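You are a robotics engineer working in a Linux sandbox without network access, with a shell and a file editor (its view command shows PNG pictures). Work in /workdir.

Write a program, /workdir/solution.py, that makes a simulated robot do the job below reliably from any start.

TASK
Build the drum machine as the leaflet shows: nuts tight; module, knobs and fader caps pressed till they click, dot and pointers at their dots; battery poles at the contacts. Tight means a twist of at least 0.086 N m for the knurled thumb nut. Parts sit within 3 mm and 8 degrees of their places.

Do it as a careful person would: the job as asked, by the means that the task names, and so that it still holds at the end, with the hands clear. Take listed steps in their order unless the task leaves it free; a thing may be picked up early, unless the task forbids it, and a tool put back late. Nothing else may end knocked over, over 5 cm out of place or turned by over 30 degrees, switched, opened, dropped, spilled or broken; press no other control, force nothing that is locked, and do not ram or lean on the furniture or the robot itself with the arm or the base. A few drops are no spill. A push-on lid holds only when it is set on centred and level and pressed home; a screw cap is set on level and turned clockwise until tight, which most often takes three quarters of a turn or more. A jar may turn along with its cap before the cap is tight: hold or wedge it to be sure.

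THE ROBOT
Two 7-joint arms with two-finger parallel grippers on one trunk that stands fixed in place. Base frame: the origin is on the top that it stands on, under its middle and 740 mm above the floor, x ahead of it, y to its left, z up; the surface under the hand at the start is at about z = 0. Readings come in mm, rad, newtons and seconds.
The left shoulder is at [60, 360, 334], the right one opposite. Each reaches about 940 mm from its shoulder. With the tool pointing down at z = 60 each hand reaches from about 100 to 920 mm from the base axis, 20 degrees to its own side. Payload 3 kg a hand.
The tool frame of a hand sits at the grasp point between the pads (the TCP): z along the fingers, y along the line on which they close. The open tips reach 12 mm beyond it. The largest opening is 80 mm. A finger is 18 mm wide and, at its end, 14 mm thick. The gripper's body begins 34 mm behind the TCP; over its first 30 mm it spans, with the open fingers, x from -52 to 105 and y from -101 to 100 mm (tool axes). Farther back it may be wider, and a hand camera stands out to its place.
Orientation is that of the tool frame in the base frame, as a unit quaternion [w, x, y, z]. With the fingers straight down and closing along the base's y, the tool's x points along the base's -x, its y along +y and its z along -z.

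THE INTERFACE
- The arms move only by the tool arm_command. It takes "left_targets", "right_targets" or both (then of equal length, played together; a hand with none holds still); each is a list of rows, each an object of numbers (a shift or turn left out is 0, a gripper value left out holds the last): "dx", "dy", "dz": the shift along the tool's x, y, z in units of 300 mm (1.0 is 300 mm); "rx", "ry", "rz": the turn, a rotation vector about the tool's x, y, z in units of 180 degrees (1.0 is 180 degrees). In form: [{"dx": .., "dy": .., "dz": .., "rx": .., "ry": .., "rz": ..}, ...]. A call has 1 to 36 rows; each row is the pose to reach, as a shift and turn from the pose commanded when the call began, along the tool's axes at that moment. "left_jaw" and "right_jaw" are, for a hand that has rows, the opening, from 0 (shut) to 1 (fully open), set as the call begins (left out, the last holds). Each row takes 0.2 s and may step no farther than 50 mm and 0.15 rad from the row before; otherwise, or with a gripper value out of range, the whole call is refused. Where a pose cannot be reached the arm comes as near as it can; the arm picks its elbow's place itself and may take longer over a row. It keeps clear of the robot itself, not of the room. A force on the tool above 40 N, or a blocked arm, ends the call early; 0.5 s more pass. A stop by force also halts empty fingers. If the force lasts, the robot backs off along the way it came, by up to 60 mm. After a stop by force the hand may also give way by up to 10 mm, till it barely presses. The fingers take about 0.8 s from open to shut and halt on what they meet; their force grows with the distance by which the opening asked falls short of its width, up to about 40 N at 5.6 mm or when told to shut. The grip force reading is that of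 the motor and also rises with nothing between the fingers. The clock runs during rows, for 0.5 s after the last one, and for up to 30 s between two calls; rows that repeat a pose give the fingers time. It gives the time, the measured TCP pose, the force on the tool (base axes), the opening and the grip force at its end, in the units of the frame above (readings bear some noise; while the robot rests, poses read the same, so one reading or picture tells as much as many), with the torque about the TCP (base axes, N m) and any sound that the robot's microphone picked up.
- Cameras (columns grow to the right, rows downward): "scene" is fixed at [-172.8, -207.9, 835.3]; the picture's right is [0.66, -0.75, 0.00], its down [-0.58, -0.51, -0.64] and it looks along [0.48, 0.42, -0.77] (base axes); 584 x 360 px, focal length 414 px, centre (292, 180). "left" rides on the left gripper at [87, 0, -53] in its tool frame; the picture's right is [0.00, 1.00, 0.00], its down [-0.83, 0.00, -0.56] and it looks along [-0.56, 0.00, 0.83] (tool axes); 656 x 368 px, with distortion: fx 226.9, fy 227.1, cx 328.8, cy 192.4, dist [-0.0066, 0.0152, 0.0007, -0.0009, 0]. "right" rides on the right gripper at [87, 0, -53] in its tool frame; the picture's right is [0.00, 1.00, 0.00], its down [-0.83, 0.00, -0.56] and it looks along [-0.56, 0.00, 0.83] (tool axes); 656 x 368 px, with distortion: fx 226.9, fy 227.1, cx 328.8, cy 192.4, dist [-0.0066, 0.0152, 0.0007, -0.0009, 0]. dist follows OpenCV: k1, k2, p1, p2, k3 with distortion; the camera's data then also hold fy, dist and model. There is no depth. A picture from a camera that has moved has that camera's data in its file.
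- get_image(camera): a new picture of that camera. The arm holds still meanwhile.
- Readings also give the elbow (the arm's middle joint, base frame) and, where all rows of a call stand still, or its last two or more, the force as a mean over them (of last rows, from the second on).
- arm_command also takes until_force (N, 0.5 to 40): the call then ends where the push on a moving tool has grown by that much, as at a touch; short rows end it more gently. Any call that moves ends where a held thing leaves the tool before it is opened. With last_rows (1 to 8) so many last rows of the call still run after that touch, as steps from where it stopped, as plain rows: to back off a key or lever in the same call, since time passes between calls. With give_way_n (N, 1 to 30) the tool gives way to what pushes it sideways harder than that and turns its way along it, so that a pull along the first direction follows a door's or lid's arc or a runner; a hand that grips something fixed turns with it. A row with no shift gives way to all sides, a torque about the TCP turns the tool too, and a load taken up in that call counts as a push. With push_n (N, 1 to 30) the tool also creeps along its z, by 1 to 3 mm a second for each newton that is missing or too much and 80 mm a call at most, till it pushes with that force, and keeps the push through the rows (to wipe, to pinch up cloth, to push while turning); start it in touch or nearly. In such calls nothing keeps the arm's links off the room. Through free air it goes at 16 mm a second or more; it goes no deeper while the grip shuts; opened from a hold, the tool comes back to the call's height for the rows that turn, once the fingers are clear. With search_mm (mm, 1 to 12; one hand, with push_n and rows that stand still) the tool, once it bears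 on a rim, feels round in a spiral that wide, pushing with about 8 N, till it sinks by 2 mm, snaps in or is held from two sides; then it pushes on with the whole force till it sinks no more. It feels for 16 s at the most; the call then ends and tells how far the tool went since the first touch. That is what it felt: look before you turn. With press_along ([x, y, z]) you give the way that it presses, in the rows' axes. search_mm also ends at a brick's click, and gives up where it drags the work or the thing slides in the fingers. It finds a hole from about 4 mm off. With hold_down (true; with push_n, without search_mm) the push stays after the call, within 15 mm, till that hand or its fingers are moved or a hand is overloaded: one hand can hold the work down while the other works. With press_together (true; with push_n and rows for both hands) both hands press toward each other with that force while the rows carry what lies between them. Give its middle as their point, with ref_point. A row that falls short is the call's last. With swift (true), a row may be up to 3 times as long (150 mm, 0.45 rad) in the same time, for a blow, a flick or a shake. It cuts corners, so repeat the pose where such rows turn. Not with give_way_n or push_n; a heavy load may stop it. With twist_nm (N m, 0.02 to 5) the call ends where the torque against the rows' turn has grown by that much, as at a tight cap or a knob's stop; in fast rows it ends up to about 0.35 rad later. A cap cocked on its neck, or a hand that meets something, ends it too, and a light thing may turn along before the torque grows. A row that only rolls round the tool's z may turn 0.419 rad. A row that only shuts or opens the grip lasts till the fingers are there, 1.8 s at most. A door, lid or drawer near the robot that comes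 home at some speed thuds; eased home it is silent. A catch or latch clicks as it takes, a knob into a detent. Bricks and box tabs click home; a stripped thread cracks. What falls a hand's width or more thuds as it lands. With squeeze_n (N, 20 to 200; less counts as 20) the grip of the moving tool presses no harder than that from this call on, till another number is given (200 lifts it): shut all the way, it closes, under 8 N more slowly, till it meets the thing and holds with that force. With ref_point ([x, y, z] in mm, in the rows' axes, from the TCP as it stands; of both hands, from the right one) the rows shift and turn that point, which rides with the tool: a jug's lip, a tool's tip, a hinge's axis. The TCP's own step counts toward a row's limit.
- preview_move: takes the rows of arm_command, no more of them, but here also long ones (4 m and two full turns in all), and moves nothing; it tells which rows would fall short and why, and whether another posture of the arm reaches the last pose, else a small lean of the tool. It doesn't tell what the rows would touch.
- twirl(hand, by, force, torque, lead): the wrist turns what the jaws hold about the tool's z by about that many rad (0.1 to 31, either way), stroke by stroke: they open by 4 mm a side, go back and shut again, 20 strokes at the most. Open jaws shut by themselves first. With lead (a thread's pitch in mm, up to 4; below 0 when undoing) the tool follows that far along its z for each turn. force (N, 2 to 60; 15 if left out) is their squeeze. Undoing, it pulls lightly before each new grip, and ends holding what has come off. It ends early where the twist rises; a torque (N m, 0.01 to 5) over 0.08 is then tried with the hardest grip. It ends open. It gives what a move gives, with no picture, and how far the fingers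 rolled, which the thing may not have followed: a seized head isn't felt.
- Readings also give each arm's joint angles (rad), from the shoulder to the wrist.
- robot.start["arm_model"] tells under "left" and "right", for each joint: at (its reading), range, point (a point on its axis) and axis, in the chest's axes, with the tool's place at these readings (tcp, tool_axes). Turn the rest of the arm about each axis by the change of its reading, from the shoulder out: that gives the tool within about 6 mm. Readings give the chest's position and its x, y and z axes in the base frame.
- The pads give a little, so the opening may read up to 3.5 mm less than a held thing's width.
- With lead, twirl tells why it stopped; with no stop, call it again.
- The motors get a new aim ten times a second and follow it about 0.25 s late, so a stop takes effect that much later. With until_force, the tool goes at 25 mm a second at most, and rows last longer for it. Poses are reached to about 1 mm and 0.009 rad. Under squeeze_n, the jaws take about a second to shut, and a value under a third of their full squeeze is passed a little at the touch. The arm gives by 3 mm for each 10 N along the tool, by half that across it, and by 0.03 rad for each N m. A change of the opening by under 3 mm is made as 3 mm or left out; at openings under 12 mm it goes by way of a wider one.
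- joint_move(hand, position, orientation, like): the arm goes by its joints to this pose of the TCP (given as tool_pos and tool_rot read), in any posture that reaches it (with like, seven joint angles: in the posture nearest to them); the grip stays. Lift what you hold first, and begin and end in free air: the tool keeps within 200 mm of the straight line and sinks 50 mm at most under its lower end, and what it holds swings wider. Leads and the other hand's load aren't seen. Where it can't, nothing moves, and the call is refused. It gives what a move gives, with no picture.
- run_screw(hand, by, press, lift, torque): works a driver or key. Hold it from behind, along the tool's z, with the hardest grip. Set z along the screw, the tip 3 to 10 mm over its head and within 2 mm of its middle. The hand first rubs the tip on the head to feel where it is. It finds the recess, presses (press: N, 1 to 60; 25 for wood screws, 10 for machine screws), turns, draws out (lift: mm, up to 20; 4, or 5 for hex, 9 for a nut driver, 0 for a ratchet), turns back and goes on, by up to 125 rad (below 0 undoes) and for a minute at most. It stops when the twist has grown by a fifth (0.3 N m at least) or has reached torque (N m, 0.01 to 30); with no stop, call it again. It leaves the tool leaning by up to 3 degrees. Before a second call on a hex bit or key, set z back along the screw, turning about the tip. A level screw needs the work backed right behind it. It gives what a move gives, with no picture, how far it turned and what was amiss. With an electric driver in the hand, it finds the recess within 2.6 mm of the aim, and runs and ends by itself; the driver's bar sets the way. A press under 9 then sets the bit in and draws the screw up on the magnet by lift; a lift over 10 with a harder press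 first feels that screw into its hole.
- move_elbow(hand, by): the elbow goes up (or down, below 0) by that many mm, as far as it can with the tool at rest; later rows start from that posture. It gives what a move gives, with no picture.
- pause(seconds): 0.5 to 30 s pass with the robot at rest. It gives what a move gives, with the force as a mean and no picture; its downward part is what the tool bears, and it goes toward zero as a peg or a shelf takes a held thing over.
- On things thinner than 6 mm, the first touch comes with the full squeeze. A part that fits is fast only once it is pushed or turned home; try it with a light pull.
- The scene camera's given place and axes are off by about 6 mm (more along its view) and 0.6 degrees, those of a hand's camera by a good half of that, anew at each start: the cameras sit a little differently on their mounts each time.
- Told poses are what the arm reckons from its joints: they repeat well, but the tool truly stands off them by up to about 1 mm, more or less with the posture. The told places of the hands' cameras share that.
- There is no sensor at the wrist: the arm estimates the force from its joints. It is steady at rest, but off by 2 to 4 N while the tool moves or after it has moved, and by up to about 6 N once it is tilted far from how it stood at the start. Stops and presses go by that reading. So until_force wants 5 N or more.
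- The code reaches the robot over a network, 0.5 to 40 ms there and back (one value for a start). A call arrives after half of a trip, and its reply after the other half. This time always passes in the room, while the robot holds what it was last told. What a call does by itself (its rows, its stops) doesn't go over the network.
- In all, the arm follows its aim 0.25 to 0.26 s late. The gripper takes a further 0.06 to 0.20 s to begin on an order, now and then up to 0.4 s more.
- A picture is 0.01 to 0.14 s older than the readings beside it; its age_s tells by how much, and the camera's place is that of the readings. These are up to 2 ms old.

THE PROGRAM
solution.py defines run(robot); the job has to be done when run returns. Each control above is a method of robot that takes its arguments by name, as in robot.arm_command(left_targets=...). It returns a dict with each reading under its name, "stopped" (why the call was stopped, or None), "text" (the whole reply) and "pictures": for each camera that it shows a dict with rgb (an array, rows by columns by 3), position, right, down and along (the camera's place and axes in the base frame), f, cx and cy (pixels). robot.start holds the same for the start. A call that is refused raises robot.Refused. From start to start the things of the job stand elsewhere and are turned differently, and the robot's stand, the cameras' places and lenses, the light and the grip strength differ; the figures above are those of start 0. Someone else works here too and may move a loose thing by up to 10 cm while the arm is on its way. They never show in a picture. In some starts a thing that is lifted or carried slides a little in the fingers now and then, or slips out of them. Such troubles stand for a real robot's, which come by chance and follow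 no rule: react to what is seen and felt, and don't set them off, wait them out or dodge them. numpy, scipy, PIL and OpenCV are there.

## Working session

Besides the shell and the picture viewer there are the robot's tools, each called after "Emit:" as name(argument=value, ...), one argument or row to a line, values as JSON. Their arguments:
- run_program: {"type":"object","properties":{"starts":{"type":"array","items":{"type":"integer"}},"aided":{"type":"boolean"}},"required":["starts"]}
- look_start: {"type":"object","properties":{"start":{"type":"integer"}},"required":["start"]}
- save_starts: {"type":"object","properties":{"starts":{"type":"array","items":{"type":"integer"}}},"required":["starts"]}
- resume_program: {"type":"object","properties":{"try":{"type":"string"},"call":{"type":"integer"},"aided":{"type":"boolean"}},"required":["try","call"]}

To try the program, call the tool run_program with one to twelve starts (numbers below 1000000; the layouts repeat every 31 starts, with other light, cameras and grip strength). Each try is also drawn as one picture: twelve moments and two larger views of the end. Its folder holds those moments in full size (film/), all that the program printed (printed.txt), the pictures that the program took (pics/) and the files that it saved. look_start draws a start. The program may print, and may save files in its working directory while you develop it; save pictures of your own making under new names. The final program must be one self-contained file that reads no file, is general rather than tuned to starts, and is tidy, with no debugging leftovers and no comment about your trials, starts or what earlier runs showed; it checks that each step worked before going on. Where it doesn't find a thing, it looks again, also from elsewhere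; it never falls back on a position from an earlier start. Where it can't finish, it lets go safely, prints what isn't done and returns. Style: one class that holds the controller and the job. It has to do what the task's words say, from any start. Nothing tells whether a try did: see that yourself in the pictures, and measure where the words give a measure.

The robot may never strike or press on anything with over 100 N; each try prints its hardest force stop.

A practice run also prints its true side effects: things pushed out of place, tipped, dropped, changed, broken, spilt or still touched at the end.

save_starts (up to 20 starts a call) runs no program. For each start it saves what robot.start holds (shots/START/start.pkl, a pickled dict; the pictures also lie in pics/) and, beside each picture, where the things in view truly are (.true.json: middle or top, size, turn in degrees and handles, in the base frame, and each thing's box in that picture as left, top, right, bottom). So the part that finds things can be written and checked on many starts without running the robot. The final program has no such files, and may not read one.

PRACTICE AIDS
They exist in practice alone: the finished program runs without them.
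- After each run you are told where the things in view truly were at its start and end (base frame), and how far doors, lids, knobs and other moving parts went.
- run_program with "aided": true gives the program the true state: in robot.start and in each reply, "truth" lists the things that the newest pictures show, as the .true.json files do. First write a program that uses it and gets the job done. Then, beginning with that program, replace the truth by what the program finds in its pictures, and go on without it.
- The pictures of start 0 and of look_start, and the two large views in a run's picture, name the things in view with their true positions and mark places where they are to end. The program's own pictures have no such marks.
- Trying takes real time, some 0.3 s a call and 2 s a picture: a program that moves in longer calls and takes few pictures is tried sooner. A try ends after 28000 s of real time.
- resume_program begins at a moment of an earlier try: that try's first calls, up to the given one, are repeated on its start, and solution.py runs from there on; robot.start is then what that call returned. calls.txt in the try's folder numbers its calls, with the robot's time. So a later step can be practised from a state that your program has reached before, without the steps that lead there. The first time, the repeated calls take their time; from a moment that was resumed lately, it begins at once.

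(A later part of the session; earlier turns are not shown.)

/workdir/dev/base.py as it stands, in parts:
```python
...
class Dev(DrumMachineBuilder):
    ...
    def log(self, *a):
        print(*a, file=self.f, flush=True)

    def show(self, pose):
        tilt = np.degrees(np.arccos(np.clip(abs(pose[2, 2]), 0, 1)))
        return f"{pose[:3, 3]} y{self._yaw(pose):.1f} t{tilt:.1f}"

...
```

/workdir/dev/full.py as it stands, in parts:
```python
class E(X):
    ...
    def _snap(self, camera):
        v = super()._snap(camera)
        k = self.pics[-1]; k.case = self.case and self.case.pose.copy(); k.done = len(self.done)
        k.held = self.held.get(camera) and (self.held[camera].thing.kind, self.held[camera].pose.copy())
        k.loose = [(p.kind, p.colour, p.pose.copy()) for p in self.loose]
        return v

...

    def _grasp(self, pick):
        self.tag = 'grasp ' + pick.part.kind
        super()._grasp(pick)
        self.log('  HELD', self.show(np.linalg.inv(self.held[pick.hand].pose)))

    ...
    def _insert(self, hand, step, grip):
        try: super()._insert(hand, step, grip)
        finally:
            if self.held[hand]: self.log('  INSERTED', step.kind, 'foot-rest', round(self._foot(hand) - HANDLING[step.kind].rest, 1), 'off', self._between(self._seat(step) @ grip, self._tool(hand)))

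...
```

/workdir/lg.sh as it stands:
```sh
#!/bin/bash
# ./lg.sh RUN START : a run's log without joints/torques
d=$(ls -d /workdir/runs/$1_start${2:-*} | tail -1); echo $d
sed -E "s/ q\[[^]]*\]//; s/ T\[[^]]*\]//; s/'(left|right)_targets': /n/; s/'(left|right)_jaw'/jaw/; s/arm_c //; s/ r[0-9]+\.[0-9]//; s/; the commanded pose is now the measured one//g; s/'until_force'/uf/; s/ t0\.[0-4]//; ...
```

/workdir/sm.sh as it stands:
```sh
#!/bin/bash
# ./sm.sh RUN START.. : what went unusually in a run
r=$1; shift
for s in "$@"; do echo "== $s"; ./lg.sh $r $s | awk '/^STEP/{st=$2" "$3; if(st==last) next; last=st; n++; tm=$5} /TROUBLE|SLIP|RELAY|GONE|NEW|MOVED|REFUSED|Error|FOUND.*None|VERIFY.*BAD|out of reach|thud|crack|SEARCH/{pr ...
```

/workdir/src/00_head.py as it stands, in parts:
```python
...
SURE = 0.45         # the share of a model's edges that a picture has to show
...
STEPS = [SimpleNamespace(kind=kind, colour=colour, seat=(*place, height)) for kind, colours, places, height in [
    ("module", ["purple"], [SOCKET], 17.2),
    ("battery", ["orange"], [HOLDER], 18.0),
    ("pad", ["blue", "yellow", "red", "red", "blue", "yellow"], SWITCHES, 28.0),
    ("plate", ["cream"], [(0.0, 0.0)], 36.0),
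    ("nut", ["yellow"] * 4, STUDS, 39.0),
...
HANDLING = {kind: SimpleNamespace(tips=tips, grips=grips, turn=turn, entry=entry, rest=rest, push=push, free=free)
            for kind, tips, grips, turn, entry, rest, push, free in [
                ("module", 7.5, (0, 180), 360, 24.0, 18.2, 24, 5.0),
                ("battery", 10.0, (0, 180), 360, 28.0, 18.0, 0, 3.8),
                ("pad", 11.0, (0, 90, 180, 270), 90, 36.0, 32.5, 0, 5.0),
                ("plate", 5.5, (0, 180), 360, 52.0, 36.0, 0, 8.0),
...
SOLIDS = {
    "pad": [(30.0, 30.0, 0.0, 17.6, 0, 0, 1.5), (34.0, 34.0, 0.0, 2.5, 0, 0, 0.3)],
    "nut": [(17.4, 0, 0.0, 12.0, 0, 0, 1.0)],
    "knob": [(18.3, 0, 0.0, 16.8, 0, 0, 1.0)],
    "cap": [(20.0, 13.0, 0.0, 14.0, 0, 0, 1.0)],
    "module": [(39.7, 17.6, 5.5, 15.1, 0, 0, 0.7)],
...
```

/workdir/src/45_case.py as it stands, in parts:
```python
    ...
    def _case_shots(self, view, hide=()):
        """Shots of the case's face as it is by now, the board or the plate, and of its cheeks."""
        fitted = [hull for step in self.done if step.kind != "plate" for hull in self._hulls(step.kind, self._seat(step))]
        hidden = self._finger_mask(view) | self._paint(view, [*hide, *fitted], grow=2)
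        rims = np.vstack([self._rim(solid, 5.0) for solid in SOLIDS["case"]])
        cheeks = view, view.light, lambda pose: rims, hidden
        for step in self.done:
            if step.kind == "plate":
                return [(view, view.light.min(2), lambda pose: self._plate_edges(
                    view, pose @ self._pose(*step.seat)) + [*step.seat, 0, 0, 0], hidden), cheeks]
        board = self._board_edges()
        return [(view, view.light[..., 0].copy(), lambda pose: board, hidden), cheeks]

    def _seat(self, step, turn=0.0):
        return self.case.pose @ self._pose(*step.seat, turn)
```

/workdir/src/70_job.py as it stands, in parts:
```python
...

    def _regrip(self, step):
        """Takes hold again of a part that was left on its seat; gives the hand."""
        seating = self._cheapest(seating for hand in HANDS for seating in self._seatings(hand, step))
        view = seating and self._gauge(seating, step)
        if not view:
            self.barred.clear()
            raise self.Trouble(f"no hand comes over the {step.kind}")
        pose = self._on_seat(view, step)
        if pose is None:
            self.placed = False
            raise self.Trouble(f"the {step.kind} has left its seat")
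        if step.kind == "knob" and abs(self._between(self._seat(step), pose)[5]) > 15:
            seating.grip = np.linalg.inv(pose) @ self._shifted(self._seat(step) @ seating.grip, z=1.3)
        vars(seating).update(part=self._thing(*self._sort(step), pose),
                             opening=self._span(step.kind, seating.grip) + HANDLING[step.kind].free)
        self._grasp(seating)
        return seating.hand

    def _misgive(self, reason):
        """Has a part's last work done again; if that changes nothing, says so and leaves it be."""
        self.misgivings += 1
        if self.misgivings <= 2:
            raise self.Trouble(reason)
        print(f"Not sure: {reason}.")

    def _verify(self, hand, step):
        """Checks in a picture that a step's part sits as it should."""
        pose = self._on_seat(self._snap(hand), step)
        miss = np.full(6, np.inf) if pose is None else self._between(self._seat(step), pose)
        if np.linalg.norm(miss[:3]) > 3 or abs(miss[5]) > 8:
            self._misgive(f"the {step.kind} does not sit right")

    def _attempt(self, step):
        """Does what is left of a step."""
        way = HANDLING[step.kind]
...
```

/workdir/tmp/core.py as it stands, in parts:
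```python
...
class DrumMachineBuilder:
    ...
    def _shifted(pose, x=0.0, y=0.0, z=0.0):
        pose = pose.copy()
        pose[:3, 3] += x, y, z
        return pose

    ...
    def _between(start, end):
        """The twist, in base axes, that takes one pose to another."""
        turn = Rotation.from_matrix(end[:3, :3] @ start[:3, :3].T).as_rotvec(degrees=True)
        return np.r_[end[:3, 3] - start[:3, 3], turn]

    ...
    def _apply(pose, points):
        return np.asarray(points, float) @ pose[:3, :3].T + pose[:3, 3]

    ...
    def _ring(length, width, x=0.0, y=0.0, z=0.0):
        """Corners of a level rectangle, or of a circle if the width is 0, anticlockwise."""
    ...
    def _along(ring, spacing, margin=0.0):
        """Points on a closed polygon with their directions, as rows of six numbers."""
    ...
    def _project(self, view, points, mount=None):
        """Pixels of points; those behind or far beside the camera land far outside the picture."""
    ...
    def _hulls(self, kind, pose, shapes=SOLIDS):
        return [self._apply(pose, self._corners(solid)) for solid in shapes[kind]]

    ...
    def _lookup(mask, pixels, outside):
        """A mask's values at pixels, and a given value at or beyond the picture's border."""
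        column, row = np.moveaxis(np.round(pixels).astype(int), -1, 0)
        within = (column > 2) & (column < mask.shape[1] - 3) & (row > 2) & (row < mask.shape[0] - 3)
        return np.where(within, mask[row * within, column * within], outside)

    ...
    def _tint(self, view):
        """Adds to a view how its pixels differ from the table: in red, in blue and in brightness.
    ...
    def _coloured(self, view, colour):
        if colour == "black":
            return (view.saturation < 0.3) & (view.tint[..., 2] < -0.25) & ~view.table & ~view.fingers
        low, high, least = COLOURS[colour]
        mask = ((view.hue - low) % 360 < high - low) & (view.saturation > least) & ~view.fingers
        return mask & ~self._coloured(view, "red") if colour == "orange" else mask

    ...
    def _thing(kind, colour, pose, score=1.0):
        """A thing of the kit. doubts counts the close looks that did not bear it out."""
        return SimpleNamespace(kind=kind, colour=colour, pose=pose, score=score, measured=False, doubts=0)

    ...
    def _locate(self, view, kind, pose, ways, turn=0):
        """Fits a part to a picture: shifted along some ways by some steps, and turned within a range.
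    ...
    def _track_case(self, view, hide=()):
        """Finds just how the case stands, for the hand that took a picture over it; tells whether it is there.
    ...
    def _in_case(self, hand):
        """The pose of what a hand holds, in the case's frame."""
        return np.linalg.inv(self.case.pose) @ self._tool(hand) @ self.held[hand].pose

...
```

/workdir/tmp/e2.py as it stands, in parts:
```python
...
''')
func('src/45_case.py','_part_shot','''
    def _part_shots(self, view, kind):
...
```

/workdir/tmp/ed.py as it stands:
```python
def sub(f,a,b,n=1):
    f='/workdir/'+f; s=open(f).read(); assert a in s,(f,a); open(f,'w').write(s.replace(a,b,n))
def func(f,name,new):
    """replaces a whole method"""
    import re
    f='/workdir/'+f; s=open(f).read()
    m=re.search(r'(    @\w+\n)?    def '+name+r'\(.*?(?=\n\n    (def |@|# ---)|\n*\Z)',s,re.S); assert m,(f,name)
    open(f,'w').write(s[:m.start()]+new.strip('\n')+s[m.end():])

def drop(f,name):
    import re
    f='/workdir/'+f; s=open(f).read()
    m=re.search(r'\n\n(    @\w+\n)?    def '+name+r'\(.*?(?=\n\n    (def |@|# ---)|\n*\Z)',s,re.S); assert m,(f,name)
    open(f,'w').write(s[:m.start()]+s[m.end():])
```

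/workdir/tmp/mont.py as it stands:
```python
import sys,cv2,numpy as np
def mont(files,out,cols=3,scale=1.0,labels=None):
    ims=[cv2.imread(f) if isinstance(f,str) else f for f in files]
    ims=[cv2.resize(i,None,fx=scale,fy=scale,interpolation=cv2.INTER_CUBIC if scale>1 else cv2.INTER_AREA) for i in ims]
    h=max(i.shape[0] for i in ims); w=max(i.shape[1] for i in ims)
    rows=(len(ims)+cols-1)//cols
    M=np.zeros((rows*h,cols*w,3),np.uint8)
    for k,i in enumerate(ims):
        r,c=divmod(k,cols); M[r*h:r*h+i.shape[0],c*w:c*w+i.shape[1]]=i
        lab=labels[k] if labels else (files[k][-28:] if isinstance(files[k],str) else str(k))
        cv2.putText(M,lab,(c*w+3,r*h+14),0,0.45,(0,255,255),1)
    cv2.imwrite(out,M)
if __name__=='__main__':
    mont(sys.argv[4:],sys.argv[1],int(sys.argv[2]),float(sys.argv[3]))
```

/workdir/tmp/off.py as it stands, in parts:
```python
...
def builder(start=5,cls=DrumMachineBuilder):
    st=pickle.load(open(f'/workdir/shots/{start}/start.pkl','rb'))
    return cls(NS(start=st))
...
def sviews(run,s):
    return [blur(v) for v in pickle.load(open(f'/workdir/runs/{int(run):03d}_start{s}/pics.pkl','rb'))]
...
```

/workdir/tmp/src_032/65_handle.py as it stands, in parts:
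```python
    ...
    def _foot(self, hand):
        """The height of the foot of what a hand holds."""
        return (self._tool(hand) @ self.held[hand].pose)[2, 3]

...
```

```bash
cd /workdir/tmp && python3 - <<'E'
from ed import *
sub('src/70_job.py','''        if step.kind == "knob" and abs(self._between(self._seat(step), pose)[5]) > 15:
            seating.grip = np.linalg.inv(pose) @ self._shifted(self._seat(step) @ seating.grip, z=1.3)
''','')
sub('src/45_case.py','''        fitted = [hull for step in self.done if step.kind != "plate" for hull in self._hulls(step.kind, self._seat(step))]
''','''        steps = STEPS[:len(self.done) + self.placed]
        fitted = [hull for step in steps if step.kind != "plate" for hull in self._hulls(step.kind, self._seat(step))]
''')
sub('src/45_case.py','''        for step in self.done:
            if step.kind == "plate":''','''        for step in steps:
            if step.kind == "plate":''')
sub('dev/full.py','''    def _grasp(self, pick):
        self.tag = 'grasp ' + pick.part.kind
''','''    def _regrip(self, step):
        self.tag = 'regrip ' + step.kind; self.log('REGRIP')
        return super()._regrip(step)

    def _search(self, sort, first=()):
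        self.tag = 'search'; self.log('SEARCH', sort, first)
        return super()._search(sort, first)

    def _point(self, hand):
        self.tag = 'point knob'
        super()._point(hand); self.log('  POINTED', self.show(self._in_case(hand)))

    def _check_hold(self, view):
        before = self.held[view.camera].pose
        super()._check_hold(view)
        self.log('  HOLD', self.held[view.camera].thing.kind, self._between(view.tool @ before, view.tool @ self.held[view.camera].pose))

    def _on_seat(self, view, step):
        p = super()._on_seat(view, step)
        self.log('  ONSEAT', step.kind, None if p is None else self._between(self._seat(step), p))
        return p

    def _grasp(self, pick):
        self.tag = 'grasp ' + pick.part.kind
''')
sub('dev/full.py',"round(self._foot(hand) - HANDLING[step.kind].rest, 1)","round(self._in_case(hand)[2, 3] - HANDLING[step.kind].rest, 1)")
sub('dev/full.py','''        self._snap(hand)
        seat = self._seat(step)[:2, 3]
        for t in self.truth or []:
            if 'case' in t['name'] or np.hypot(*(seat - t['centre'][:2])) < 15 and step.kind in t['name']:
                self.log('    TRUTH', t['name'], t['centre'], t['yaw'], t['tilt'], t['foot_top_z'])
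        super()._verify(hand, step)
''','''        try: super()._verify(hand, step)
        finally:
            seat = self._seat(step)[:2, 3]
            for t in self.truth or []:
                if 'case' in t['name'] or np.hypot(*(seat - t['centre'][:2])) < 15 and step.kind in t['name']:
                    self.log('    TRUTH', t['name'], t['centre'], t['yaw'], t['tilt'], t['foot_top_z'])
''')
sub('dev/full.py',"k.done = len(self.done)","k.done = len(self.done); k.placed = self.placed")
E
cd .. && ./build.sh && cd tmp && cat > t43.py <<'E'
from off import *
run=int(sys.argv[1])
for s in map(int,sys.argv[2:]):
    b=builder(s%31); V=sviews(run,s); print('==',s)
    for v in V:
        if v.tag.startswith('verify'):
            b.mount[v.camera]=v.mount; b.case=b._thing('case','cream',v.case); b.done=STEPS[:v.done]; st=STEPS[v.done]
            ways = [(np.eye(3)[2], np.arange(-2, 7, 0.5)), (v.tool[:3, 1], np.arange(-2, 2.5, 0.5))]
            f=b._locate(v, st.kind, b._seat(st), ways, 360 if st.kind == "knob" else 24)
            # the same seat just before the part went in
            w=[w for w in V if w.tag=='seat '+st.kind and w.done==v.done][-1]; b.case.pose=w.case
            g=b._locate(w, st.kind, b._seat(st), ways, 360 if st.kind == "knob" else 24); b.case.pose=v.case
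            print(v.index,st.kind,st.colour,b._between(b._seat(st),f.pose),round(f.share,2),'empty',round(g.share,2))
E
python3 t43.py 32 1 3 5 14
```

```text
1719 solution.py
== 1
19 module purple [-0.75  0.   -0.36  0.    0.   -0.47] 1.0 empty 0.08
== 3
19 module purple [ 0.06 -0.   -1.89  0.    0.   -0.82] 1.0 empty 0.0
23 battery orange [ 1.2  -0.01 -2.2   0.    0.   -0.16] 0.49 empty 0.11
27 pad blue [-0.1   0.    0.58  0.    0.   -0.37] 0.92 empty 0.52
31 pad yellow [ 0.44 -0.   -0.17  0.    0.    0.36] 1.0 empty 0.42
36 pad red [ 0.3  -0.   -0.31  0.    0.    0.57] 0.75 empty 0.23
40 pad red [ 0.   -0.    0.5   0.    0.    0.58] 0.8 empty 0.25
44 pad blue [-0.07  0.    0.06  0.    0.    0.58] 0.81 empty 0.25
52 pad yellow [ 0.48 -0.   -0.46  0.    0.    0.22] 0.86 empty 0.25
53 plate cream [ 3.74  1.09 -2.89 -1.69 -3.16  0.4 ] 0.12 empty 0.15
57 plate cream [ 0.1   0.09 -0.28 -0.14 -0.04  0.16] 0.99 empty 0.15
61 nut yellow [ 0.09 -0.34  0.72  0.    0.    0.  ] 1.0 empty 0.25
65 nut yellow [-0.26 -0.78  1.7   0.    0.    0.  ] 1.0 empty 0.0
70 nut yellow [-0.01 -1.13  0.65  0.    0.    0.  ] 1.0 empty 0.25
74 nut yellow [3.03 1.7  1.22 0.   0.   0.  ] 0.91 empty 0.42
79 knob black [ 0.73 -0.53 -0.92  0.    0.    7.02] 0.92 empty 0.43
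84 knob teal [ 0.45 -0.61 -0.    0.    0.   -4.84] 1.0 empty 0.43
88 knob black [  0.27  -0.24   0.15   0.     0.   -10.66] 0.92 empty 0.52
96 knob teal [0.17 0.13 0.41 0.   0.   7.89] 0.97 empty 0.17
100 cap orange [0.01 0.39 0.72 0.   0.   0.65] 0.96 empty 0.24
== 5
19 module purple [-0.22  0.   -1.17  0.    0.    0.38] 1.0 empty 0.0
37 battery orange [ 0.81 -0.01 -2.17  0.    0.    0.07] 0.55 empty 0.35
42 pad blue [-0.   -0.18 -0.13  0.    0.   -0.84] 0.97 empty 0.2
47 pad yellow [ 0.1  -0.   -0.79  0.    0.   -0.93] 0.84 empty 0.58
51 pad red [ 0.26 -0.   -0.26  0.    0.   -0.35] 0.95 empty 0.48
55 pad red [ 0.    0.17 -1.19  0.    0.    0.51] 0.72 empty 0.22
== 14
19 module purple [-0.44  0.01 -1.11  0.    0.   -0.81] 1.0 empty 0.08
23 battery orange [-0.46  0.    1.21  0.    0.   -0.19] 0.72 empty 0.24
27 pad blue [-0.    0.17  0.1   0.    0.    0.4 ] 0.98 empty 0.34
31 pad yellow [-0.06 -0.   -0.31  0.    0.    0.01] 0.95 empty 0.44
35 pad red [ 0.33  0.   -0.33  0.    0.    0.1 ] 1.0 empty 0.23
47 pad red [ 0.    0.36  2.16  0.    0.   -0.23] 0.92 empty 0.39
51 pad blue [ 0.58 -0.    0.16  0.    0.   -0.09] 1.0 empty 0.47
55 pad yellow [ 0.14 -0.   -0.46  0.    0.   -0.6 ] 0.91 empty 0.61
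56 plate cream [ 3.53  0.05 -3.72 -2.63 -1.71 -0.42] 0.15 empty 0.12
60 plate cream [ 0.24 -0.01 -0.05 -0.1  -0.09  0.02] 1.0 empty 0.12
64 nut yellow [-0.16  0.15  0.27  0.    0.    0.  ] 0.95 empty 0.25
```

```bash
cd /workdir/tmp && cat > t43.py <<'E'
from off import *
run=int(sys.argv[1])
def cover(b,v,st,pose):
    b._tint(v); L,W,_,top,x,y,_=SOLIDS[st.kind][0]
    P=b._apply(pose,b._along(b._ring(.65*L,.65*W,x,y,top),1.0)[:,:3])
    return b._lookup(b._coloured(v,st.colour),b._project(v,P),False).mean()
for s in map(int,sys.argv[2:]):
    b=builder(s%31); V=sviews(run,s); print('==',s); line=''
    for v in V[:12]: b._tint(v)
    for v in V:
        if v.tag.startswith('verify') and 'plate' not in v.tag:
            b.mount[v.camera]=v.mount; b.case=b._thing('case','cream',v.case); b.done=STEPS[:v.done]; st=STEPS[v.done]; b.placed=True
            b._track_case(v); b.placed=False
            p=b._on_seat(v,st)
            w=[w for w in V if w.tag=='seat '+st.kind and w.done==v.done][-1]
            print(v.index,st.kind,st.colour,b._between(b._seat(st),p),b._between(v.case,b.case.pose),round(cover(b,v,st,p),2),'empty',round(cover(b,w,st,b._seat(st)),2))
E
python3 t43.py 32 1 3 5 14
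```

```text
== 1
19 module purple [-0.17  0.   -0.63 -0.   -0.   -0.31] [-0.5  -0.23 -0.09 -0.09  0.02 -0.11] 0.88 empty 0.0
== 3
19 module purple [-0.11  0.   -0.64 -0.    0.   -0.83] [ 0.09  0.66 -0.2   0.    0.08  0.03] 0.88 empty 0.0
23 battery orange [ 1.15 -0.01 -1.86 -0.   -0.   -0.29] [ 0.06 -0.18 -0.14 -0.02  0.05  0.11] 0.79 empty 0.28
27 pad blue [-0.2   0.    0.99  0.   -0.   -0.41] [ 0.11  0.1  -0.25 -0.02 -0.01 -0.  ] 1.0 empty 0.0
31 pad yellow [ 0.09 -0.    0.07 -0.   -0.    0.39] [ 0.36 -0.13 -0.06  0.01 -0.02  0.05] 1.0 empty 0.29
36 pad red [ 0.25 -0.   -0.2   0.   -0.    0.45] [-0.02  0.01 -0.02  0.07  0.01  0.08] 1.0 empty 0.08
40 pad red [-0.05  0.    0.39 -0.   -0.    0.82] [ 0.13  0.39 -0.22  0.04 -0.02  0.03] 1.0 empty 0.0
44 pad blue [-0.42  0.    0.48 -0.   -0.    0.49] [ 0.38  0.02 -0.26  0.04 -0.03  0.1 ] 1.0 empty 0.0
52 pad yellow [ 0.09 -0.   -0.43 -0.    0.    0.28] [ 0.39  0.08  0.09 -0.03 -0.05  0.03] 1.0 empty 0.28Traceback (most recent call last):
  File "/workdir/tmp/core.py", line 387, in _call
    self.state = getattr(self.robot, control)(**arguments)
                 ~~~~~~~^^^^^^^^^^^^^^^^^^^^^
AttributeError: 'types.SimpleNamespace' object has no attribute 'joint_move'

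During handling of the above exception, another exception occurred:

Traceback (most recent call last):
  File "/workdir/tmp/t43.py", line 13, in <module>
    b._track_case(v); b.placed=False
    ~~~~~~~~~~~~~^^^
  File "/workdir/tmp/core.py", line 1359, in _track_case
    self._find_case(view.camera)
    ~~~~~~~~~~~~~~~^^^^^^^^^^^^^
  File "/workdir/tmp/core.py", line 1368, in _find_case
    view = self._look(hand, x + dx, y + dy)
  File "/workdir/tmp/core.py", line 640, in _look
    self._travel(goal)
    ~~~~~~~~~~~~^^^^^^
  File "/workdir/tmp/core.py", line 590, in _travel
    if leg.robot < SWING_GAP or not self._swing(hand, pose, joints):
                                    ~~~~~~~~~~~^^^^^^^^^^^^^^^^^^^^
  File "/workdir/tmp/core.py", line 439, in _swing
    reply = self._call("joint_move", hand=hand, position=pose[:3, 3].tolist(), orientation=[w, x, y, z],
  File "/workdir/tmp/core.py", line 388, in _call
    except self.robot.Refused as refusal:
           ^^^^^^^^^^^^^^^^^^
AttributeError: 'types.SimpleNamespace' object has no attribute 'Refused'
```

```bash
cd /workdir/tmp && sed -i "s/if v.tag.startswith('verify') and 'plate' not in v.tag:/if v.tag.startswith('verify') and 'plate' not in v.tag and STEPS[v.done].kind in v.tag:/" t43.py && python3 t43.py 32 3 5 14 | tail -n +10
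```

```text
61 nut yellow [ 0.16 -0.59 -0.4   0.    0.    0.  ] [-0.73 -0.11  0.37 -0.03  0.06  0.08] 1.0 empty 0.0
65 nut yellow [-0.02 -0.07  0.37  0.    0.    0.  ] [-1.47 -0.34 -0.16  0.02  0.03 -0.02] 1.0 empty 0.0
70 nut yellow [-0.   -0.45  0.09  0.    0.    0.  ] [-0.94 -0.97  0.2   0.03  0.1   0.22] 1.0 empty 0.0
74 nut yellow [ 0.16  0.09 -0.12  0.    0.    0.  ] [ 1.16  1.77 -0.07  0.02  0.01 -0.69] 1.0 empty 0.0
79 knob black [ 0.72 -0.52 -0.21  0.01  0.01  5.83] [ 0.56  0.45  0.24 -0.08  0.05  0.2 ] 0.88 empty 0.0
84 knob teal [ 0.4  -0.55 -0.08  0.01  0.   -4.9 ] [ 0.37 -0.05 -0.26  0.04 -0.07  0.15] 0.92 empty 0.0
88 knob black [ 0.42 -0.38 -0.32  0.01  0.01 -9.93] [ 0.3   0.27 -0.11  0.05 -0.08  0.19] 0.88 empty 0.12
96 knob teal [-0.12 -0.1   0.43 -0.01  0.    8.58] [ 0.12 -0.16 -0.11 -0.   -0.04  0.26] 0.92 empty 0.0
100 cap orange [-0.   -0.02  1.14 -0.    0.    0.4 ] [-0.05  0.44  0.05 -0.05 -0.    0.21] 1.0 empty 0.0
== 5
19 module purple [-0.16  0.   -0.76  0.    0.    0.42] [-0.08  0.05 -0.32 -0.01  0.09 -0.04] 0.88 empty 0.0
37 battery orange [ 0.9  -0.01 -2.5  -0.   -0.   -0.01] [-0.09 -0.04  0.36 -0.02  0.06  0.06] 0.79 empty 0.34
42 pad blue [ 0.    0.01 -0.01  0.    0.   -0.69] [-0.17 -0.17  0.15  0.03 -0.11 -0.01] 1.0 empty 0.3
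47 pad yellow [ 0.11 -0.   -0.43  0.   -0.   -0.89] [-0.   -0.04 -0.33 -0.06 -0.01 -0.05] 1.0 empty 0.3
51 pad red [-0.02  0.   -0.12 -0.    0.   -0.45] [ 0.23 -0.01 -0.16  0.01  0.02  0.03] 1.0 empty 0.24
55 pad red [-0.   -0.03 -0.25 -0.   -0.    0.36] [-0.77  0.51  0.12  0.   -0.06  0.17] 1.0 empty 0.13
== 14
19 module purple [-0.13  0.   -0.72 -0.    0.   -0.57] [-0.16  0.3  -0.1   0.03  0.06 -0.22] 0.88 empty 0.0
23 battery orange [ 0.51 -0.    1.49 -0.   -0.   -0.38] [-0.84  0.12  0.27 -0.04  0.05  0.33] 0.8 empty 0.18
27 pad blue [ 0.   -0.05  0.15 -0.    0.    0.41] [-0.1   0.19  0.17 -0.04 -0.07 -0.02] 1.0 empty 0.0
31 pad yellow [-0.03 -0.   -0.5  -0.    0.    0.08] [-0.01 -0.02  0.23 -0.07 -0.02 -0.01] 1.0 empty 0.07
35 pad red [ 0.07  0.   -0.22 -0.    0.    0.16] [ 0.25  0.18  0.09 -0.06 -0.01 -0.01] 1.0 empty 0.12
47 pad red [ 0.    0.29  2.35 -0.   -0.   -0.15] [ 0.02 -0.04 -0.11 -0.06  0.04 -0.05] 1.0 empty 0.28
51 pad blue [ 0.13 -0.    0.4   0.    0.   -0.04] [ 0.45  0.2  -0.37  0.01 -0.04  0.04] 1.0 empty 0.0
55 pad yellow [-0.27  0.   -0.4   0.   -0.   -0.75] [ 0.39  0.17  0.05 -0.01 -0.04  0.09] 1.0 empty 0.0
64 nut yellow [-0.1   0.1   0.14  0.    0.    0.  ] [-0.33  0.11  0.05 -0.05 -0.02 -0.13] 1.0 empty 0.0
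```

```bash
cd /workdir && for s in 3 5 14; do ./lg.sh 032 $s | grep -E "TRUTH|^STEP" | awk '/^STEP/{print; next} {print}' | grep -A2 -E "^STEP (0|1|5) " | cut -c1-130; done; ls runs/032_start3; grep -E "battery|module|case" runs/032_start3/*.txt | grep -v log.txt | head -20
```

```text
STEP 0 module purple t83 real 82 call 49
 TRUTH drum machine case [317.0, 93.0, 26.0] -90.0 0 [0.0, 52.0]
 TRUTH sound module [346.0, 47.0, 25.0] -91.0 0 [17.0, 32.0]
STEP 1 battery orange t121 real 119 call 69
 TRUTH drum machine case [317.0, 93.0, 26.0] -90.0 0 [0.0, 52.0]
 TRUTH square battery [347.0, 125.0, 27.0] -90.0 0 [18.0, 35.0]
--
STEP 5 pad red t212 real 217 call 141
 TRUTH drum machine case [317.0, 93.0, 26.0] -90.0 0 [0.0, 52.0]
 TRUTH red drum pad [253.0, 137.0, 37.0] 180.0 0 [28.0, 46.0]
STEP 0 module purple t81 real 81 call 48
 TRUTH drum machine case [310.0, 31.0, 26.0] -90.0 0 [0.0, 52.0]
 TRUTH sound module [339.0, -15.0, 25.0] -90.0 0 [17.0, 32.0]
STEP 1 battery orange t113 real 115 call 66
STEP 1 battery orange t123 real 125 call 73
STEP 1 battery orange t143 real 141 call 83
STEP 1 battery orange t153 real 150 call 90
STEP 1 battery orange t167 real 162 call 97
STEP 1 battery orange t188 real 180 call 108
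STEP 1 battery orange t204 real 193 call 115
STEP 1 battery orange t219 real 209 call 122
 TRUTH drum machine case [310.0, 31.0, 26.0] -90.0 0 [0.0, 52.0]
 TRUTH square battery [340.0, 62.0, 27.0] -90.0 0 [18.0, 35.0]
--
STEP 5 pad red t355 real 339 call 223
 TRUTH drum machine case [310.0, 31.0, 26.0] -90.0 0 [0.0, 52.0]
 TRUTH red drum pad [247.0, 74.0, 37.0] 0.0 0 [28.0, 46.0]
STEP 0 module purple t85 real 84 call 49
 TRUTH drum machine case [316.0, 106.0, 26.0] -90.0 0 [0.0, 52.0]
 TRUTH sound module [345.0, 60.0, 25.0] -91.0 0 [17.0, 32.0]
STEP 1 battery orange t120 real 120 call 67
 TRUTH drum machine case [315.0, 106.0, 26.0] -90.0 0 [0.0, 52.0]
 TRUTH square battery [345.0, 138.0, 27.0] -90.0 0 [18.0, 35.0]
--
STEP 5 pad red t199 real 207 call 127
STEP 5 pad red t212 real 219 call 133
STEP 5 pad red t219 real 226 call 138
STEP 5 pad red t225 real 233 call 143
STEP 5 pad red t232 real 239 call 148
 TRUTH drum machine case [315.0, 106.0, 26.0] -90.0 0 [0.0, 52.0]
 TRUTH red drum pad [251.0, 149.0, 37.0] 90.0 0 [28.0, 46.0]
calls.txt
film
film.png
log.txt
pics
pics.pkl
printed.txt
solution.py
world.pkl
```

```bash
cd /workdir/tmp && python3 - <<'E'
from ed import *
func('src/60_watch.py','_on_seat','''
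    def _on_seat(self, view, step):
        """The pose of a step's part if a picture shows it on its seat or a little above it, else None."""
        ways = [(np.eye(3)[2], np.arange(-2, 7, 0.5)), (view.tool[:3, 1], np.arange(-2, 2.5, 0.5))]
        fit = self._locate(view, step.kind, self._seat(step), ways, 360 if step.kind == "knob" else 24)
        if step.kind == "plate":
            return fit.pose if fit.share > SURE else None
        length, width, _, top, x, y, _ = SOLIDS[step.kind][0]
        face = self._apply(fit.pose, self._along(self._ring(0.65 * length, 0.65 * width, x, y, top), 1.0)[:, :3])
        coloured = self._lookup(self._coloured(self._tint(view), step.colour), self._project(view, face), False)
        return fit.pose if coloured.mean() > 0.55 else None
''')
func('src/70_job.py','_verify','''
    def _verify(self, hand, step):
        """Checks in a picture that a step's part sits as it should."""
        view = self._snap(hand)
        pose = self._on_seat(view, step) if step.kind == "plate" or self._track_case(view) else None
        miss = np.full(6, np.inf) if pose is None else self._between(self._seat(step), pose)
        if np.linalg.norm(miss[:3]) > 4 or abs(miss[5]) > 8:
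            self._misgive(f"the {step.kind} does not sit right")
''')
E
cd .. && ./build.sh dev/xlib.py dev/full.py
```

```text
2019 solution.py
```

Emit:
run_program(
  starts=[3,5,1,14],
  aided=true,
)

```text
start 3: the program ran to its end; ended at 677 s after 365 calls; force stops 0; side effects: dm nut0 is still touched; picture: runs/033_start3/film.png
truly, at the start (base frame, mm): drum machine case middle [317.0, 93.0, 26.0], turned -90.0 degrees; square battery middle [462.0, 131.0, 9.0], turned 164.0 degrees; red drum pad middle [169.0, -135.0, 9.0], turned -28.0 degrees; blue drum pad middle [155.0, -27.0, 9.0], turned -72.0 degrees; yellow drum pad middle [160.0, -234.0, 9.0], turned -104.0 degrees; blue drum pad middle [236.0, -68.0, 9.0], turned -81.0 degrees; yellow drum pad middle [373.0, -200.0, 9.0], turned -69.0 degrees; red drum pad middle [483.0, -172.0, 9.0], turned -142.0 degrees; face plate middle [352.0, 349.0, 9.0], turned -88.0 degrees; sound module middle [538.0, 371.0, 8.0], turned -19.0 degrees; knurled thumb nut middle [298.0, -210.0, 6.0], turned -11.0 degrees; knurled thumb nut middle [215.0, -201.0, 6.0], turned -104.0 degrees; knurled thumb nut middle [340.0, -107.0, 6.0], turned -28.0 degrees; knurled thumb nut middle [106.0, -128.0, 6.0], turned -45.0 degrees; black pointer knob middle [448.0, 44.0, 9.0], turned -145.0 degrees; teal pointer knob middle [482.0, -112.0, 9.0], turned -87.0 degrees
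truly, at the end (base frame, mm): drum machine case middle [316.0, 93.0, 26.0], turned -91.0 degrees; red drum pad middle [253.0, 137.0, 37.0], turned 179.0 degrees; blue drum pad middle [252.0, 94.0, 37.0], turned 179.0 degrees; yellow drum pad middle [252.0, 51.0, 37.0], turned -91.0 degrees; blue drum pad middle [299.0, 136.0, 37.0], turned -91.0 degrees; yellow drum pad middle [298.0, 93.0, 37.0], turned -91.0 degrees; red drum pad middle [298.0, 50.0, 37.0], turned -91.0 degrees; face plate middle [316.0, 93.0, 45.0], turned -91.0 degrees; knurled thumb nut middle [242.0, 186.0, 50.0], turned -162.0 degrees; knurled thumb nut middle [390.0, 0.0, 45.0], turned -107.0 degrees; knurled thumb nut middle [240.0, 2.0, 45.0], turned 14.0 degrees; teal pointer knob middle [482.0, -112.0, 9.0], turned -87.0 degrees; black pointer knob middle [282.0, -141.0, 9.0], turned -124.0 degrees; teal pointer knob middle [415.0, -272.0, 9.0], turned -93.0 degrees; fader cap middle [389.0, -130.0, 7.0], turned 158.0 degrees; fader cap middle [557.0, -192.0, 7.0], turned 132.0 degrees
38, in _roll
    self._expect_at(hand, rows[-1])
                          ~~~~^^^^
IndexError: list index out of range

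start 5: the program ran to its end; ended at 544 s after 352 calls; force stops 0; side effects: none; picture: runs/033_start5/film.png
truly, at the start (base frame, mm): drum machine case middle [310.0, 31.0, 26.0], turned -90.0 degrees; square battery middle [477.0, 198.0, 9.0], turned 57.0 degrees; red drum pad middle [259.0, -200.0, 9.0], turned -8.0 degrees; blue drum pad middle [153.0, -231.0, 9.0], turned 45.0 degrees; yellow drum pad middle [148.0, -18.0, 9.0], turned 89.0 degrees; blue drum pad middle [235.0, -140.0, 9.0], turned 112.0 degrees; yellow drum pad middle [344.0, -243.0, 9.0], turned -2.0 degrees; red drum pad middle [527.0, -225.0, 9.0], turned 11.0 degrees; face plate middle [275.0, 324.0, 9.0], turned -35.0 degrees; sound module middle [539.0, 363.0, 8.0], turned -86.0 degrees; knurled thumb nut middle [315.0, -161.0, 6.0], turned 88.0 degrees; knurled thumb nut middle [536.0, -362.0, 6.0], turned 61.0 degrees; knurled thumb nut middle [281.0, -261.0, 6.0], turned 92.0 degrees; knurled thumb nut middle [375.0, -163.0, 6.0], turned 127.0 degrees; black pointer knob middle [481.0, 4.0, 9.0], turned 19.0 degrees; teal pointer knob middle [451.0, -274.0, 9.0], turned 102.0 degrees
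truly, at the end (base frame, mm): drum machine case middle [310.0, 31.0, 26.0], turned -90.0 degrees; square battery middle [340.0, 63.0, 30.0], turned -92.0 degrees; red drum pad middle [259.0, -200.0, 9.0], turned -8.0 degrees; blue drum pad middle [153.0, -231.0, 9.0], turned 45.0 degrees; yellow drum pad middle [148.0, -18.0, 9.0], turned 89.0 degrees; blue drum pad middle [235.0, -140.0, 9.0], turned 112.0 degrees; yellow drum pad middle [344.0, -243.0, 9.0], turned -2.0 degrees; red drum pad middle [527.0, -225.0, 9.0], turned 11.0 degrees; face plate middle [275.0, 324.0, 9.0], turned -35.0 degrees; sound module middle [339.0, -16.0, 25.0], turned -90.0 degrees; knurled thumb nut middle [315.0, -161.0, 6.0], turned 88.0 degrees; knurled thumb nut middle [536.0, -362.0, 6.0], turned 61.0 degrees; knurled thumb nut middle [281.0, -261.0, 6.0], turned 92.0 degrees; knurled thumb nut middle [375.0, -163.0, 6.0], turned 127.0 degrees; black pointer knob middle [481.0, 4.0, 9.0], turned 19.0 degrees; teal pointer knob middle [451.0, -274.0, 9.0], turned 102.0 degrees
ubles')
                                        ^^^^^^^^^^^^^^^^^^^^^^^^^^^^^^^^^^^^^^^
RuntimeError: too many troubles

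start 1: the program ran to its end; ended at 588 s after 395 calls; force stops 0; side effects: dm plate is still touched; picture: runs/033_start1/film.png
truly, at the start (base frame, mm): drum machine case middle [320.0, 85.0, 26.0], turned -90.0 degrees; square battery middle [468.0, 160.0, 9.0], turned 79.0 degrees; red drum pad middle [150.0, -36.0, 9.0], turned 155.0 degrees; blue drum pad middle [229.0, -85.0, 9.0], turned 13.0 degrees; yellow drum pad middle [518.0, -175.0, 9.0], turned 88.0 degrees; blue drum pad middle [479.0, -87.0, 9.0], turned 129.0 degrees; yellow drum pad middle [599.0, -253.0, 9.0], turned 142.0 degrees; red drum pad middle [213.0, -248.0, 9.0], turned 97.0 degrees; face plate middle [278.0, 417.0, 9.0], turned 122.0 degrees; knurled thumb nut middle [459.0, 62.0, 6.0], turned 128.0 degrees; knurled thumb nut middle [178.0, 74.0, 6.0], turned 30.0 degrees; knurled thumb nut middle [113.0, -218.0, 6.0], turned 116.0 degrees; knurled thumb nut middle [253.0, -150.0, 6.0], turned 23.0 degrees; black pointer knob middle [318.0, -93.0, 9.0], turned -45.0 degrees; teal pointer knob middle [324.0, -174.0, 9.0], turned -113.0 degrees; black pointer knob middle [408.0, -101.0, 9.0], turned 92.0 degrees
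truly, at the end (base frame, mm): drum machine case middle [320.0, 85.0, 26.0], turned -90.0 degrees; red drum pad middle [302.0, 42.0, 37.0], turned 90.0 degrees; blue drum pad middle [256.0, 85.0, 37.0], turned 0.0 degrees; yellow drum pad middle [256.0, 42.0, 37.0], turned 90.0 degrees; blue drum pad middle [302.0, 128.0, 37.0], turned -180.0 degrees; yellow drum pad middle [302.0, 85.0, 37.0], turned -180.0 degrees; red drum pad middle [256.0, 128.0, 37.0], turned 90.0 degrees; face plate middle [320.0, 84.0, 50.0], turned -90.0 degrees; knurled thumb nut middle [178.0, 74.0, 6.0], turned 30.0 degrees; knurled thumb nut middle [113.0, -218.0, 6.0], turned 116.0 degrees; knurled thumb nut middle [253.0, -150.0, 6.0], turned 23.0 degrees; black pointer knob middle [318.0, -93.0, 9.0], turned -45.0 degrees; teal pointer knob middle [324.0, -174.0, 9.0], turned -113.0 degrees; black pointer knob middle [408.0, -101.0, 9.0], turned 92.0 degrees; teal pointer knob middle [382.0, -252.0, 9.0], turned -92.0 degrees; fader cap middle [505.0, 39.0, 7.0], turned 99.0 degrees
ubles')
                                        ^^^^^^^^^^^^^^^^^^^^^^^^^^^^^^^^^^^^^^^
RuntimeError: too many troubles

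start 14: the program ran to its end; ended at 1024 s after 551 calls; force stops 0; side effects: none; picture: runs/033_start14/film.png
truly, at the start (base frame, mm): drum machine case middle [316.0, 106.0, 26.0], turned -90.0 degrees; square battery middle [468.0, 41.0, 9.0], turned 26.0 degrees; red drum pad middle [489.0, 173.0, 9.0], turned -105.0 degrees; blue drum pad middle [468.0, -28.0, 9.0], turned 24.0 degrees; yellow drum pad middle [235.0, -116.0, 9.0], turned -80.0 degrees; blue drum pad middle [317.0, -92.0, 9.0], turned 36.0 degrees; face plate middle [360.0, 488.0, 9.0], turned 67.0 degrees; sound module middle [482.0, 282.0, 8.0], turned -9.0 degrees; knurled thumb nut middle [440.0, 193.0, 6.0], turned 79.0 degrees; knurled thumb nut middle [250.0, -199.0, 6.0], turned -172.0 degrees; knurled thumb nut middle [512.0, -291.0, 6.0], turned -83.0 degrees; knurled thumb nut middle [559.0, -233.0, 6.0], turned 180.0 degrees; black pointer knob middle [370.0, -88.0, 9.0], turned -144.0 degrees; teal pointer knob middle [333.0, -150.0, 9.0], turned -24.0 degrees; black pointer knob middle [412.0, -137.0, 9.0], turned -69.0 degrees; teal pointer knob middle [351.0, -219.0, 9.0], turned -139.0 degrees
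truly, at the end (base frame, mm): drum machine case middle [316.0, 107.0, 26.0], turned -91.0 degrees; red drum pad middle [298.0, 65.0, 37.0], turned 179.0 degrees; blue drum pad middle [252.0, 108.0, 37.0], turned 89.0 degrees; yellow drum pad middle [298.0, 107.0, 37.0], turned -1.0 degrees; yellow drum pad middle [252.0, 65.0, 37.0], turned 89.0 degrees; face plate middle [317.0, 107.0, 45.0], turned -90.0 degrees; knurled thumb nut middle [241.0, 16.0, 45.0], turned 163.0 degrees; knurled thumb nut middle [391.0, 14.0, 45.0], turned 152.0 degrees; teal pointer knob middle [385.0, 124.0, 49.0], turned -89.0 degrees; black pointer knob middle [384.0, 88.0, 49.0], turned -90.0 degrees; teal pointer knob middle [384.0, 52.0, 49.0], turned -93.0 degrees; fader cap middle [328.0, 20.0, 47.0], turned 89.0 degrees
```

```bash
cd /workdir && W=220 ./sm.sh 033 3 5 1 14
```

```text
== 3
[3 pad] MOVED pad yellow [159.07 -234.44] [152.25 -233.55]
[5 pad]  REFUSED joint_move {} joint_move was refused: it found no way there; nothing moved
[6 pad] MOVED pad yellow [152.25 -233.55] [159.15 -241.35]
[7 pad]  #182 l {n10} -> [163.5 -241.2 99.3] y-101.4 t0.5 F[0.1, -2.7, 0.9] w22.1 g0.1 t281 left hand out of reach, approached as far as the arm can: row 10 (row 10: the arm would meet the robot's body; short by 5.0 mm a
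[7 pad] MOVED pad yellow [159.15 -241.35] [159.6 -234.84]
[11 nut] MOVED knob black [281.8 -139.66] [275.74 -142.6 ]
[12 nut] MOVED knob black [275.74 -142.6 ] [281.82 -140.38]
[12 nut]  REFUSED joint_move {} joint_move was refused: it found no way there; nothing moved
[12 nut]  #348 l {n10} -> [272.2 100. 91.1] y-85.6 t11.9 F[0.7, -1.5, 1.3] w17.1 g34.3 t653 left hand out of reach, approached as far as the arm can: row 7 (row 7: the arm would meet the robot's body; short by 5.0 mm and
[12 nut] TROUBLE attempt the left hand did not arrive: it fell short @ ['_deliver', '_deliver', '_view_from', '_travel', '_expect_at']
[12 nut]  REFUSED joint_move {} joint_move was refused: it found no way there; nothing moved
[12 nut] IndexError: list index out of range
last step 12 nut t637 real time 917 cpu 28 calls 362
== 5
[1 battery] RELAY left battery
[1 battery]  REFUSED joint_move {} the battery slipped out of the fingers
[1 battery] TROUBLE attempt the battery slipped out of the fingers @ ['_fetch', '_set_down', '_set_down', '_view_from', '_travel', '_swing', '_call', '_call']
[1 battery] SLIP battery from [477.89 199.77] at [460. 275. 97.6]
[1 battery] SEARCH ('battery', 'orange') [('left', np.float64(460.0), np.float64(275.0), 300.0)]
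[1 battery] NEW battery orange [466.62 268.91] 0.74
[1 battery]  REFUSED arm_command {uf: 12, n4} the battery slipped out of the fingers
[1 battery] TROUBLE attempt the battery slipped out of the fingers @ ['_insert', '_insert', '_line', '_play', '_call', '_call']
[1 battery] SLIP battery from [464.24 265.98] at [340.9 64.1 55.4]
[1 battery] SEARCH ('battery', 'orange') [('left', np.float64(340.5), np.float64(64.7), 300.0)]
[1 battery] MOVED pad blue [151.69 -232.12] [144.89 -237.95]
[1 battery] MOVED pad blue [144.89 -237.95] [152.95 -232.16]
[1 battery] SEARCH ('battery', 'orange') ()
[1 battery] TROUBLE attempt no orange battery is to be seen @ ['_fetch']
[1 battery] SEARCH ('battery', 'orange') ()
[1 battery] TROUBLE attempt no orange battery is to be seen @ ['_fetch']
[1 battery] SEARCH ('battery', 'orange') ()
[1 battery] MOVED pad blue [152.95 -232.16] [144.41 -237.98]
[1 battery] TROUBLE attempt no orange battery is to be seen @ ['_fetch']
[1 battery] SEARCH ('battery', 'orange') ()
[1 battery] MOVED pad blue [144.41 -237.98] [152.81 -232.13]
[1 battery] TROUBLE attempt no orange battery is to be seen @ ['_fetch']
[1 battery] SEARCH ('battery', 'orange') ()
[1 battery] MOVED pad red [525.92 -219.24] [529.52 -227.74]
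[1 battery] TROUBLE attempt no orange battery is to be seen @ ['_fetch']
[1 battery] SEARCH ('battery', 'orange') ()
[1 battery] MOVED pad red [529.52 -227.74] [525.56 -220.89]
[1 battery] MOVED pad red [525.56 -220.89] [525.85 -228.91]
[1 battery] TROUBLE attempt no orange battery is to be seen @ ['_fetch']
[1 battery] SEARCH ('battery', 'orange') ()
[1 battery] MOVED pad blue [151.75 -228.84] [144.81 -238.22]
[1 battery] TROUBLE attempt no orange battery is to be seen @ ['_fetch']
[1 battery] SEARCH ('battery', 'orange') ()
[1 battery] MOVED pad red [527.64 -223.17] [527.87 -229.5 ]
[1 battery] MOVED pad blue [144.81 -238.22] [151.11 -232.32]
[1 battery] MOVED pad red [527.87 -229.5 ] [526.43 -222.49]
[1 battery] TROUBLE attempt no orange battery is to be seen @ ['_fetch']
[1 battery]  if self.troubles > self.MAXTROUBLE: raise RuntimeError('too many troubles')
[1 battery] RuntimeError: too many troubles
last step 1 battery t126 real time 543 cpu 34 calls 350
== 1
[1 battery]  REFUSED arm_command {n2} the battery slipped out of the fingers
[1 battery] TROUBLE attempt the battery slipped out of the fingers @ ['_fetch', '_pick_up', '_line', '_play', '_call', '_call']
[1 battery] SLIP battery from [468.41 159.21] at [467.3 159.6 96.6]
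[1 battery] SEARCH ('battery', 'orange') [('left', np.float64(467.3), np.float64(159.6), 300.0)]
[1 battery] NEW battery orange [468.59 166.61] 0.74
[1 battery] RELAY left battery
[1 battery] MOVED battery orange [440. 320.] [445.1 326.08]
[1 battery]  REFUSED joint_move {} the battery slipped out of the fingers
[1 battery] TROUBLE attempt the battery slipped out of the fingers @ ['_deliver', '_deliver', '_view_from', '_travel', '_swing', '_call', '_call']
[1 battery] SLIP battery from [441.04 319.24] at [408.4 208.5 96.6]
[1 battery] SEARCH ('battery', 'orange') [('left', np.float64(408.4), np.float64(208.5), 300.0)]
[1 battery] NEW battery orange [420.68 260.29] 0.94
[1 battery] RELAY left battery
[1 battery] TROUBLE attempt the battery does not sit right @ ['_verify', '_verify', '_misgive']
[5 pad] RELAY left pad
[8 plate] RELAY left plate
[8 plate]  REFUSED joint_move {} joint_move was refused: it found no way there; nothing moved
[8 plate] TROUBLE attempt the plate does not go into its seat @ ['_insert', '_insert']
[8 plate] RELAY left plate
[8 plate] TROUBLE attempt the plate has to be taken anew @ ['_deliver', '_deliver']
[8 plate] TROUBLE attempt the plate does not go into its seat @ ['_insert', '_insert']
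[8 plate] RELAY left plate
[8 plate] TROUBLE attempt the plate has to be taken anew @ ['_deliver', '_deliver']
[8 plate] TROUBLE attempt the plate does not go into its seat @ ['_insert', '_insert']
[8 plate] RELAY left plate
[8 plate] TROUBLE attempt the plate has to be taken anew @ ['_deliver', '_deliver']
[8 plate] TROUBLE attempt the plate does not go into its seat @ ['_insert', '_insert']
[8 plate]  if self.troubles > self.MAXTROUBLE: raise RuntimeError('too many troubles')
[8 plate] RuntimeError: too many troubles
last step 8 plate t429 real time 657 cpu 40 calls 392
== 14
[4 pad] MOVED pad blue [466.63 -26.12] [469.25 -33.39]
[12 nut] RELAY left nut
[12 nut] MOVED knob teal [348.39 -217.69] [354.67 -218.59]
[12 nut] MOVED knob teal [354.67 -218.59] [347.3 -217.77]
[18 cap] TROUBLE attempt the fingers did not shut on the cap @ ['_fetch', '_pick_up', '_grasp', '_grasp']
[18 cap] GONE cap orange [588.27 -186.34]
[18 cap] NEW cap orange [510.69 -130.95] 0.94
last step 18 cap t966 real time 1358 cpu 48 calls 551
```

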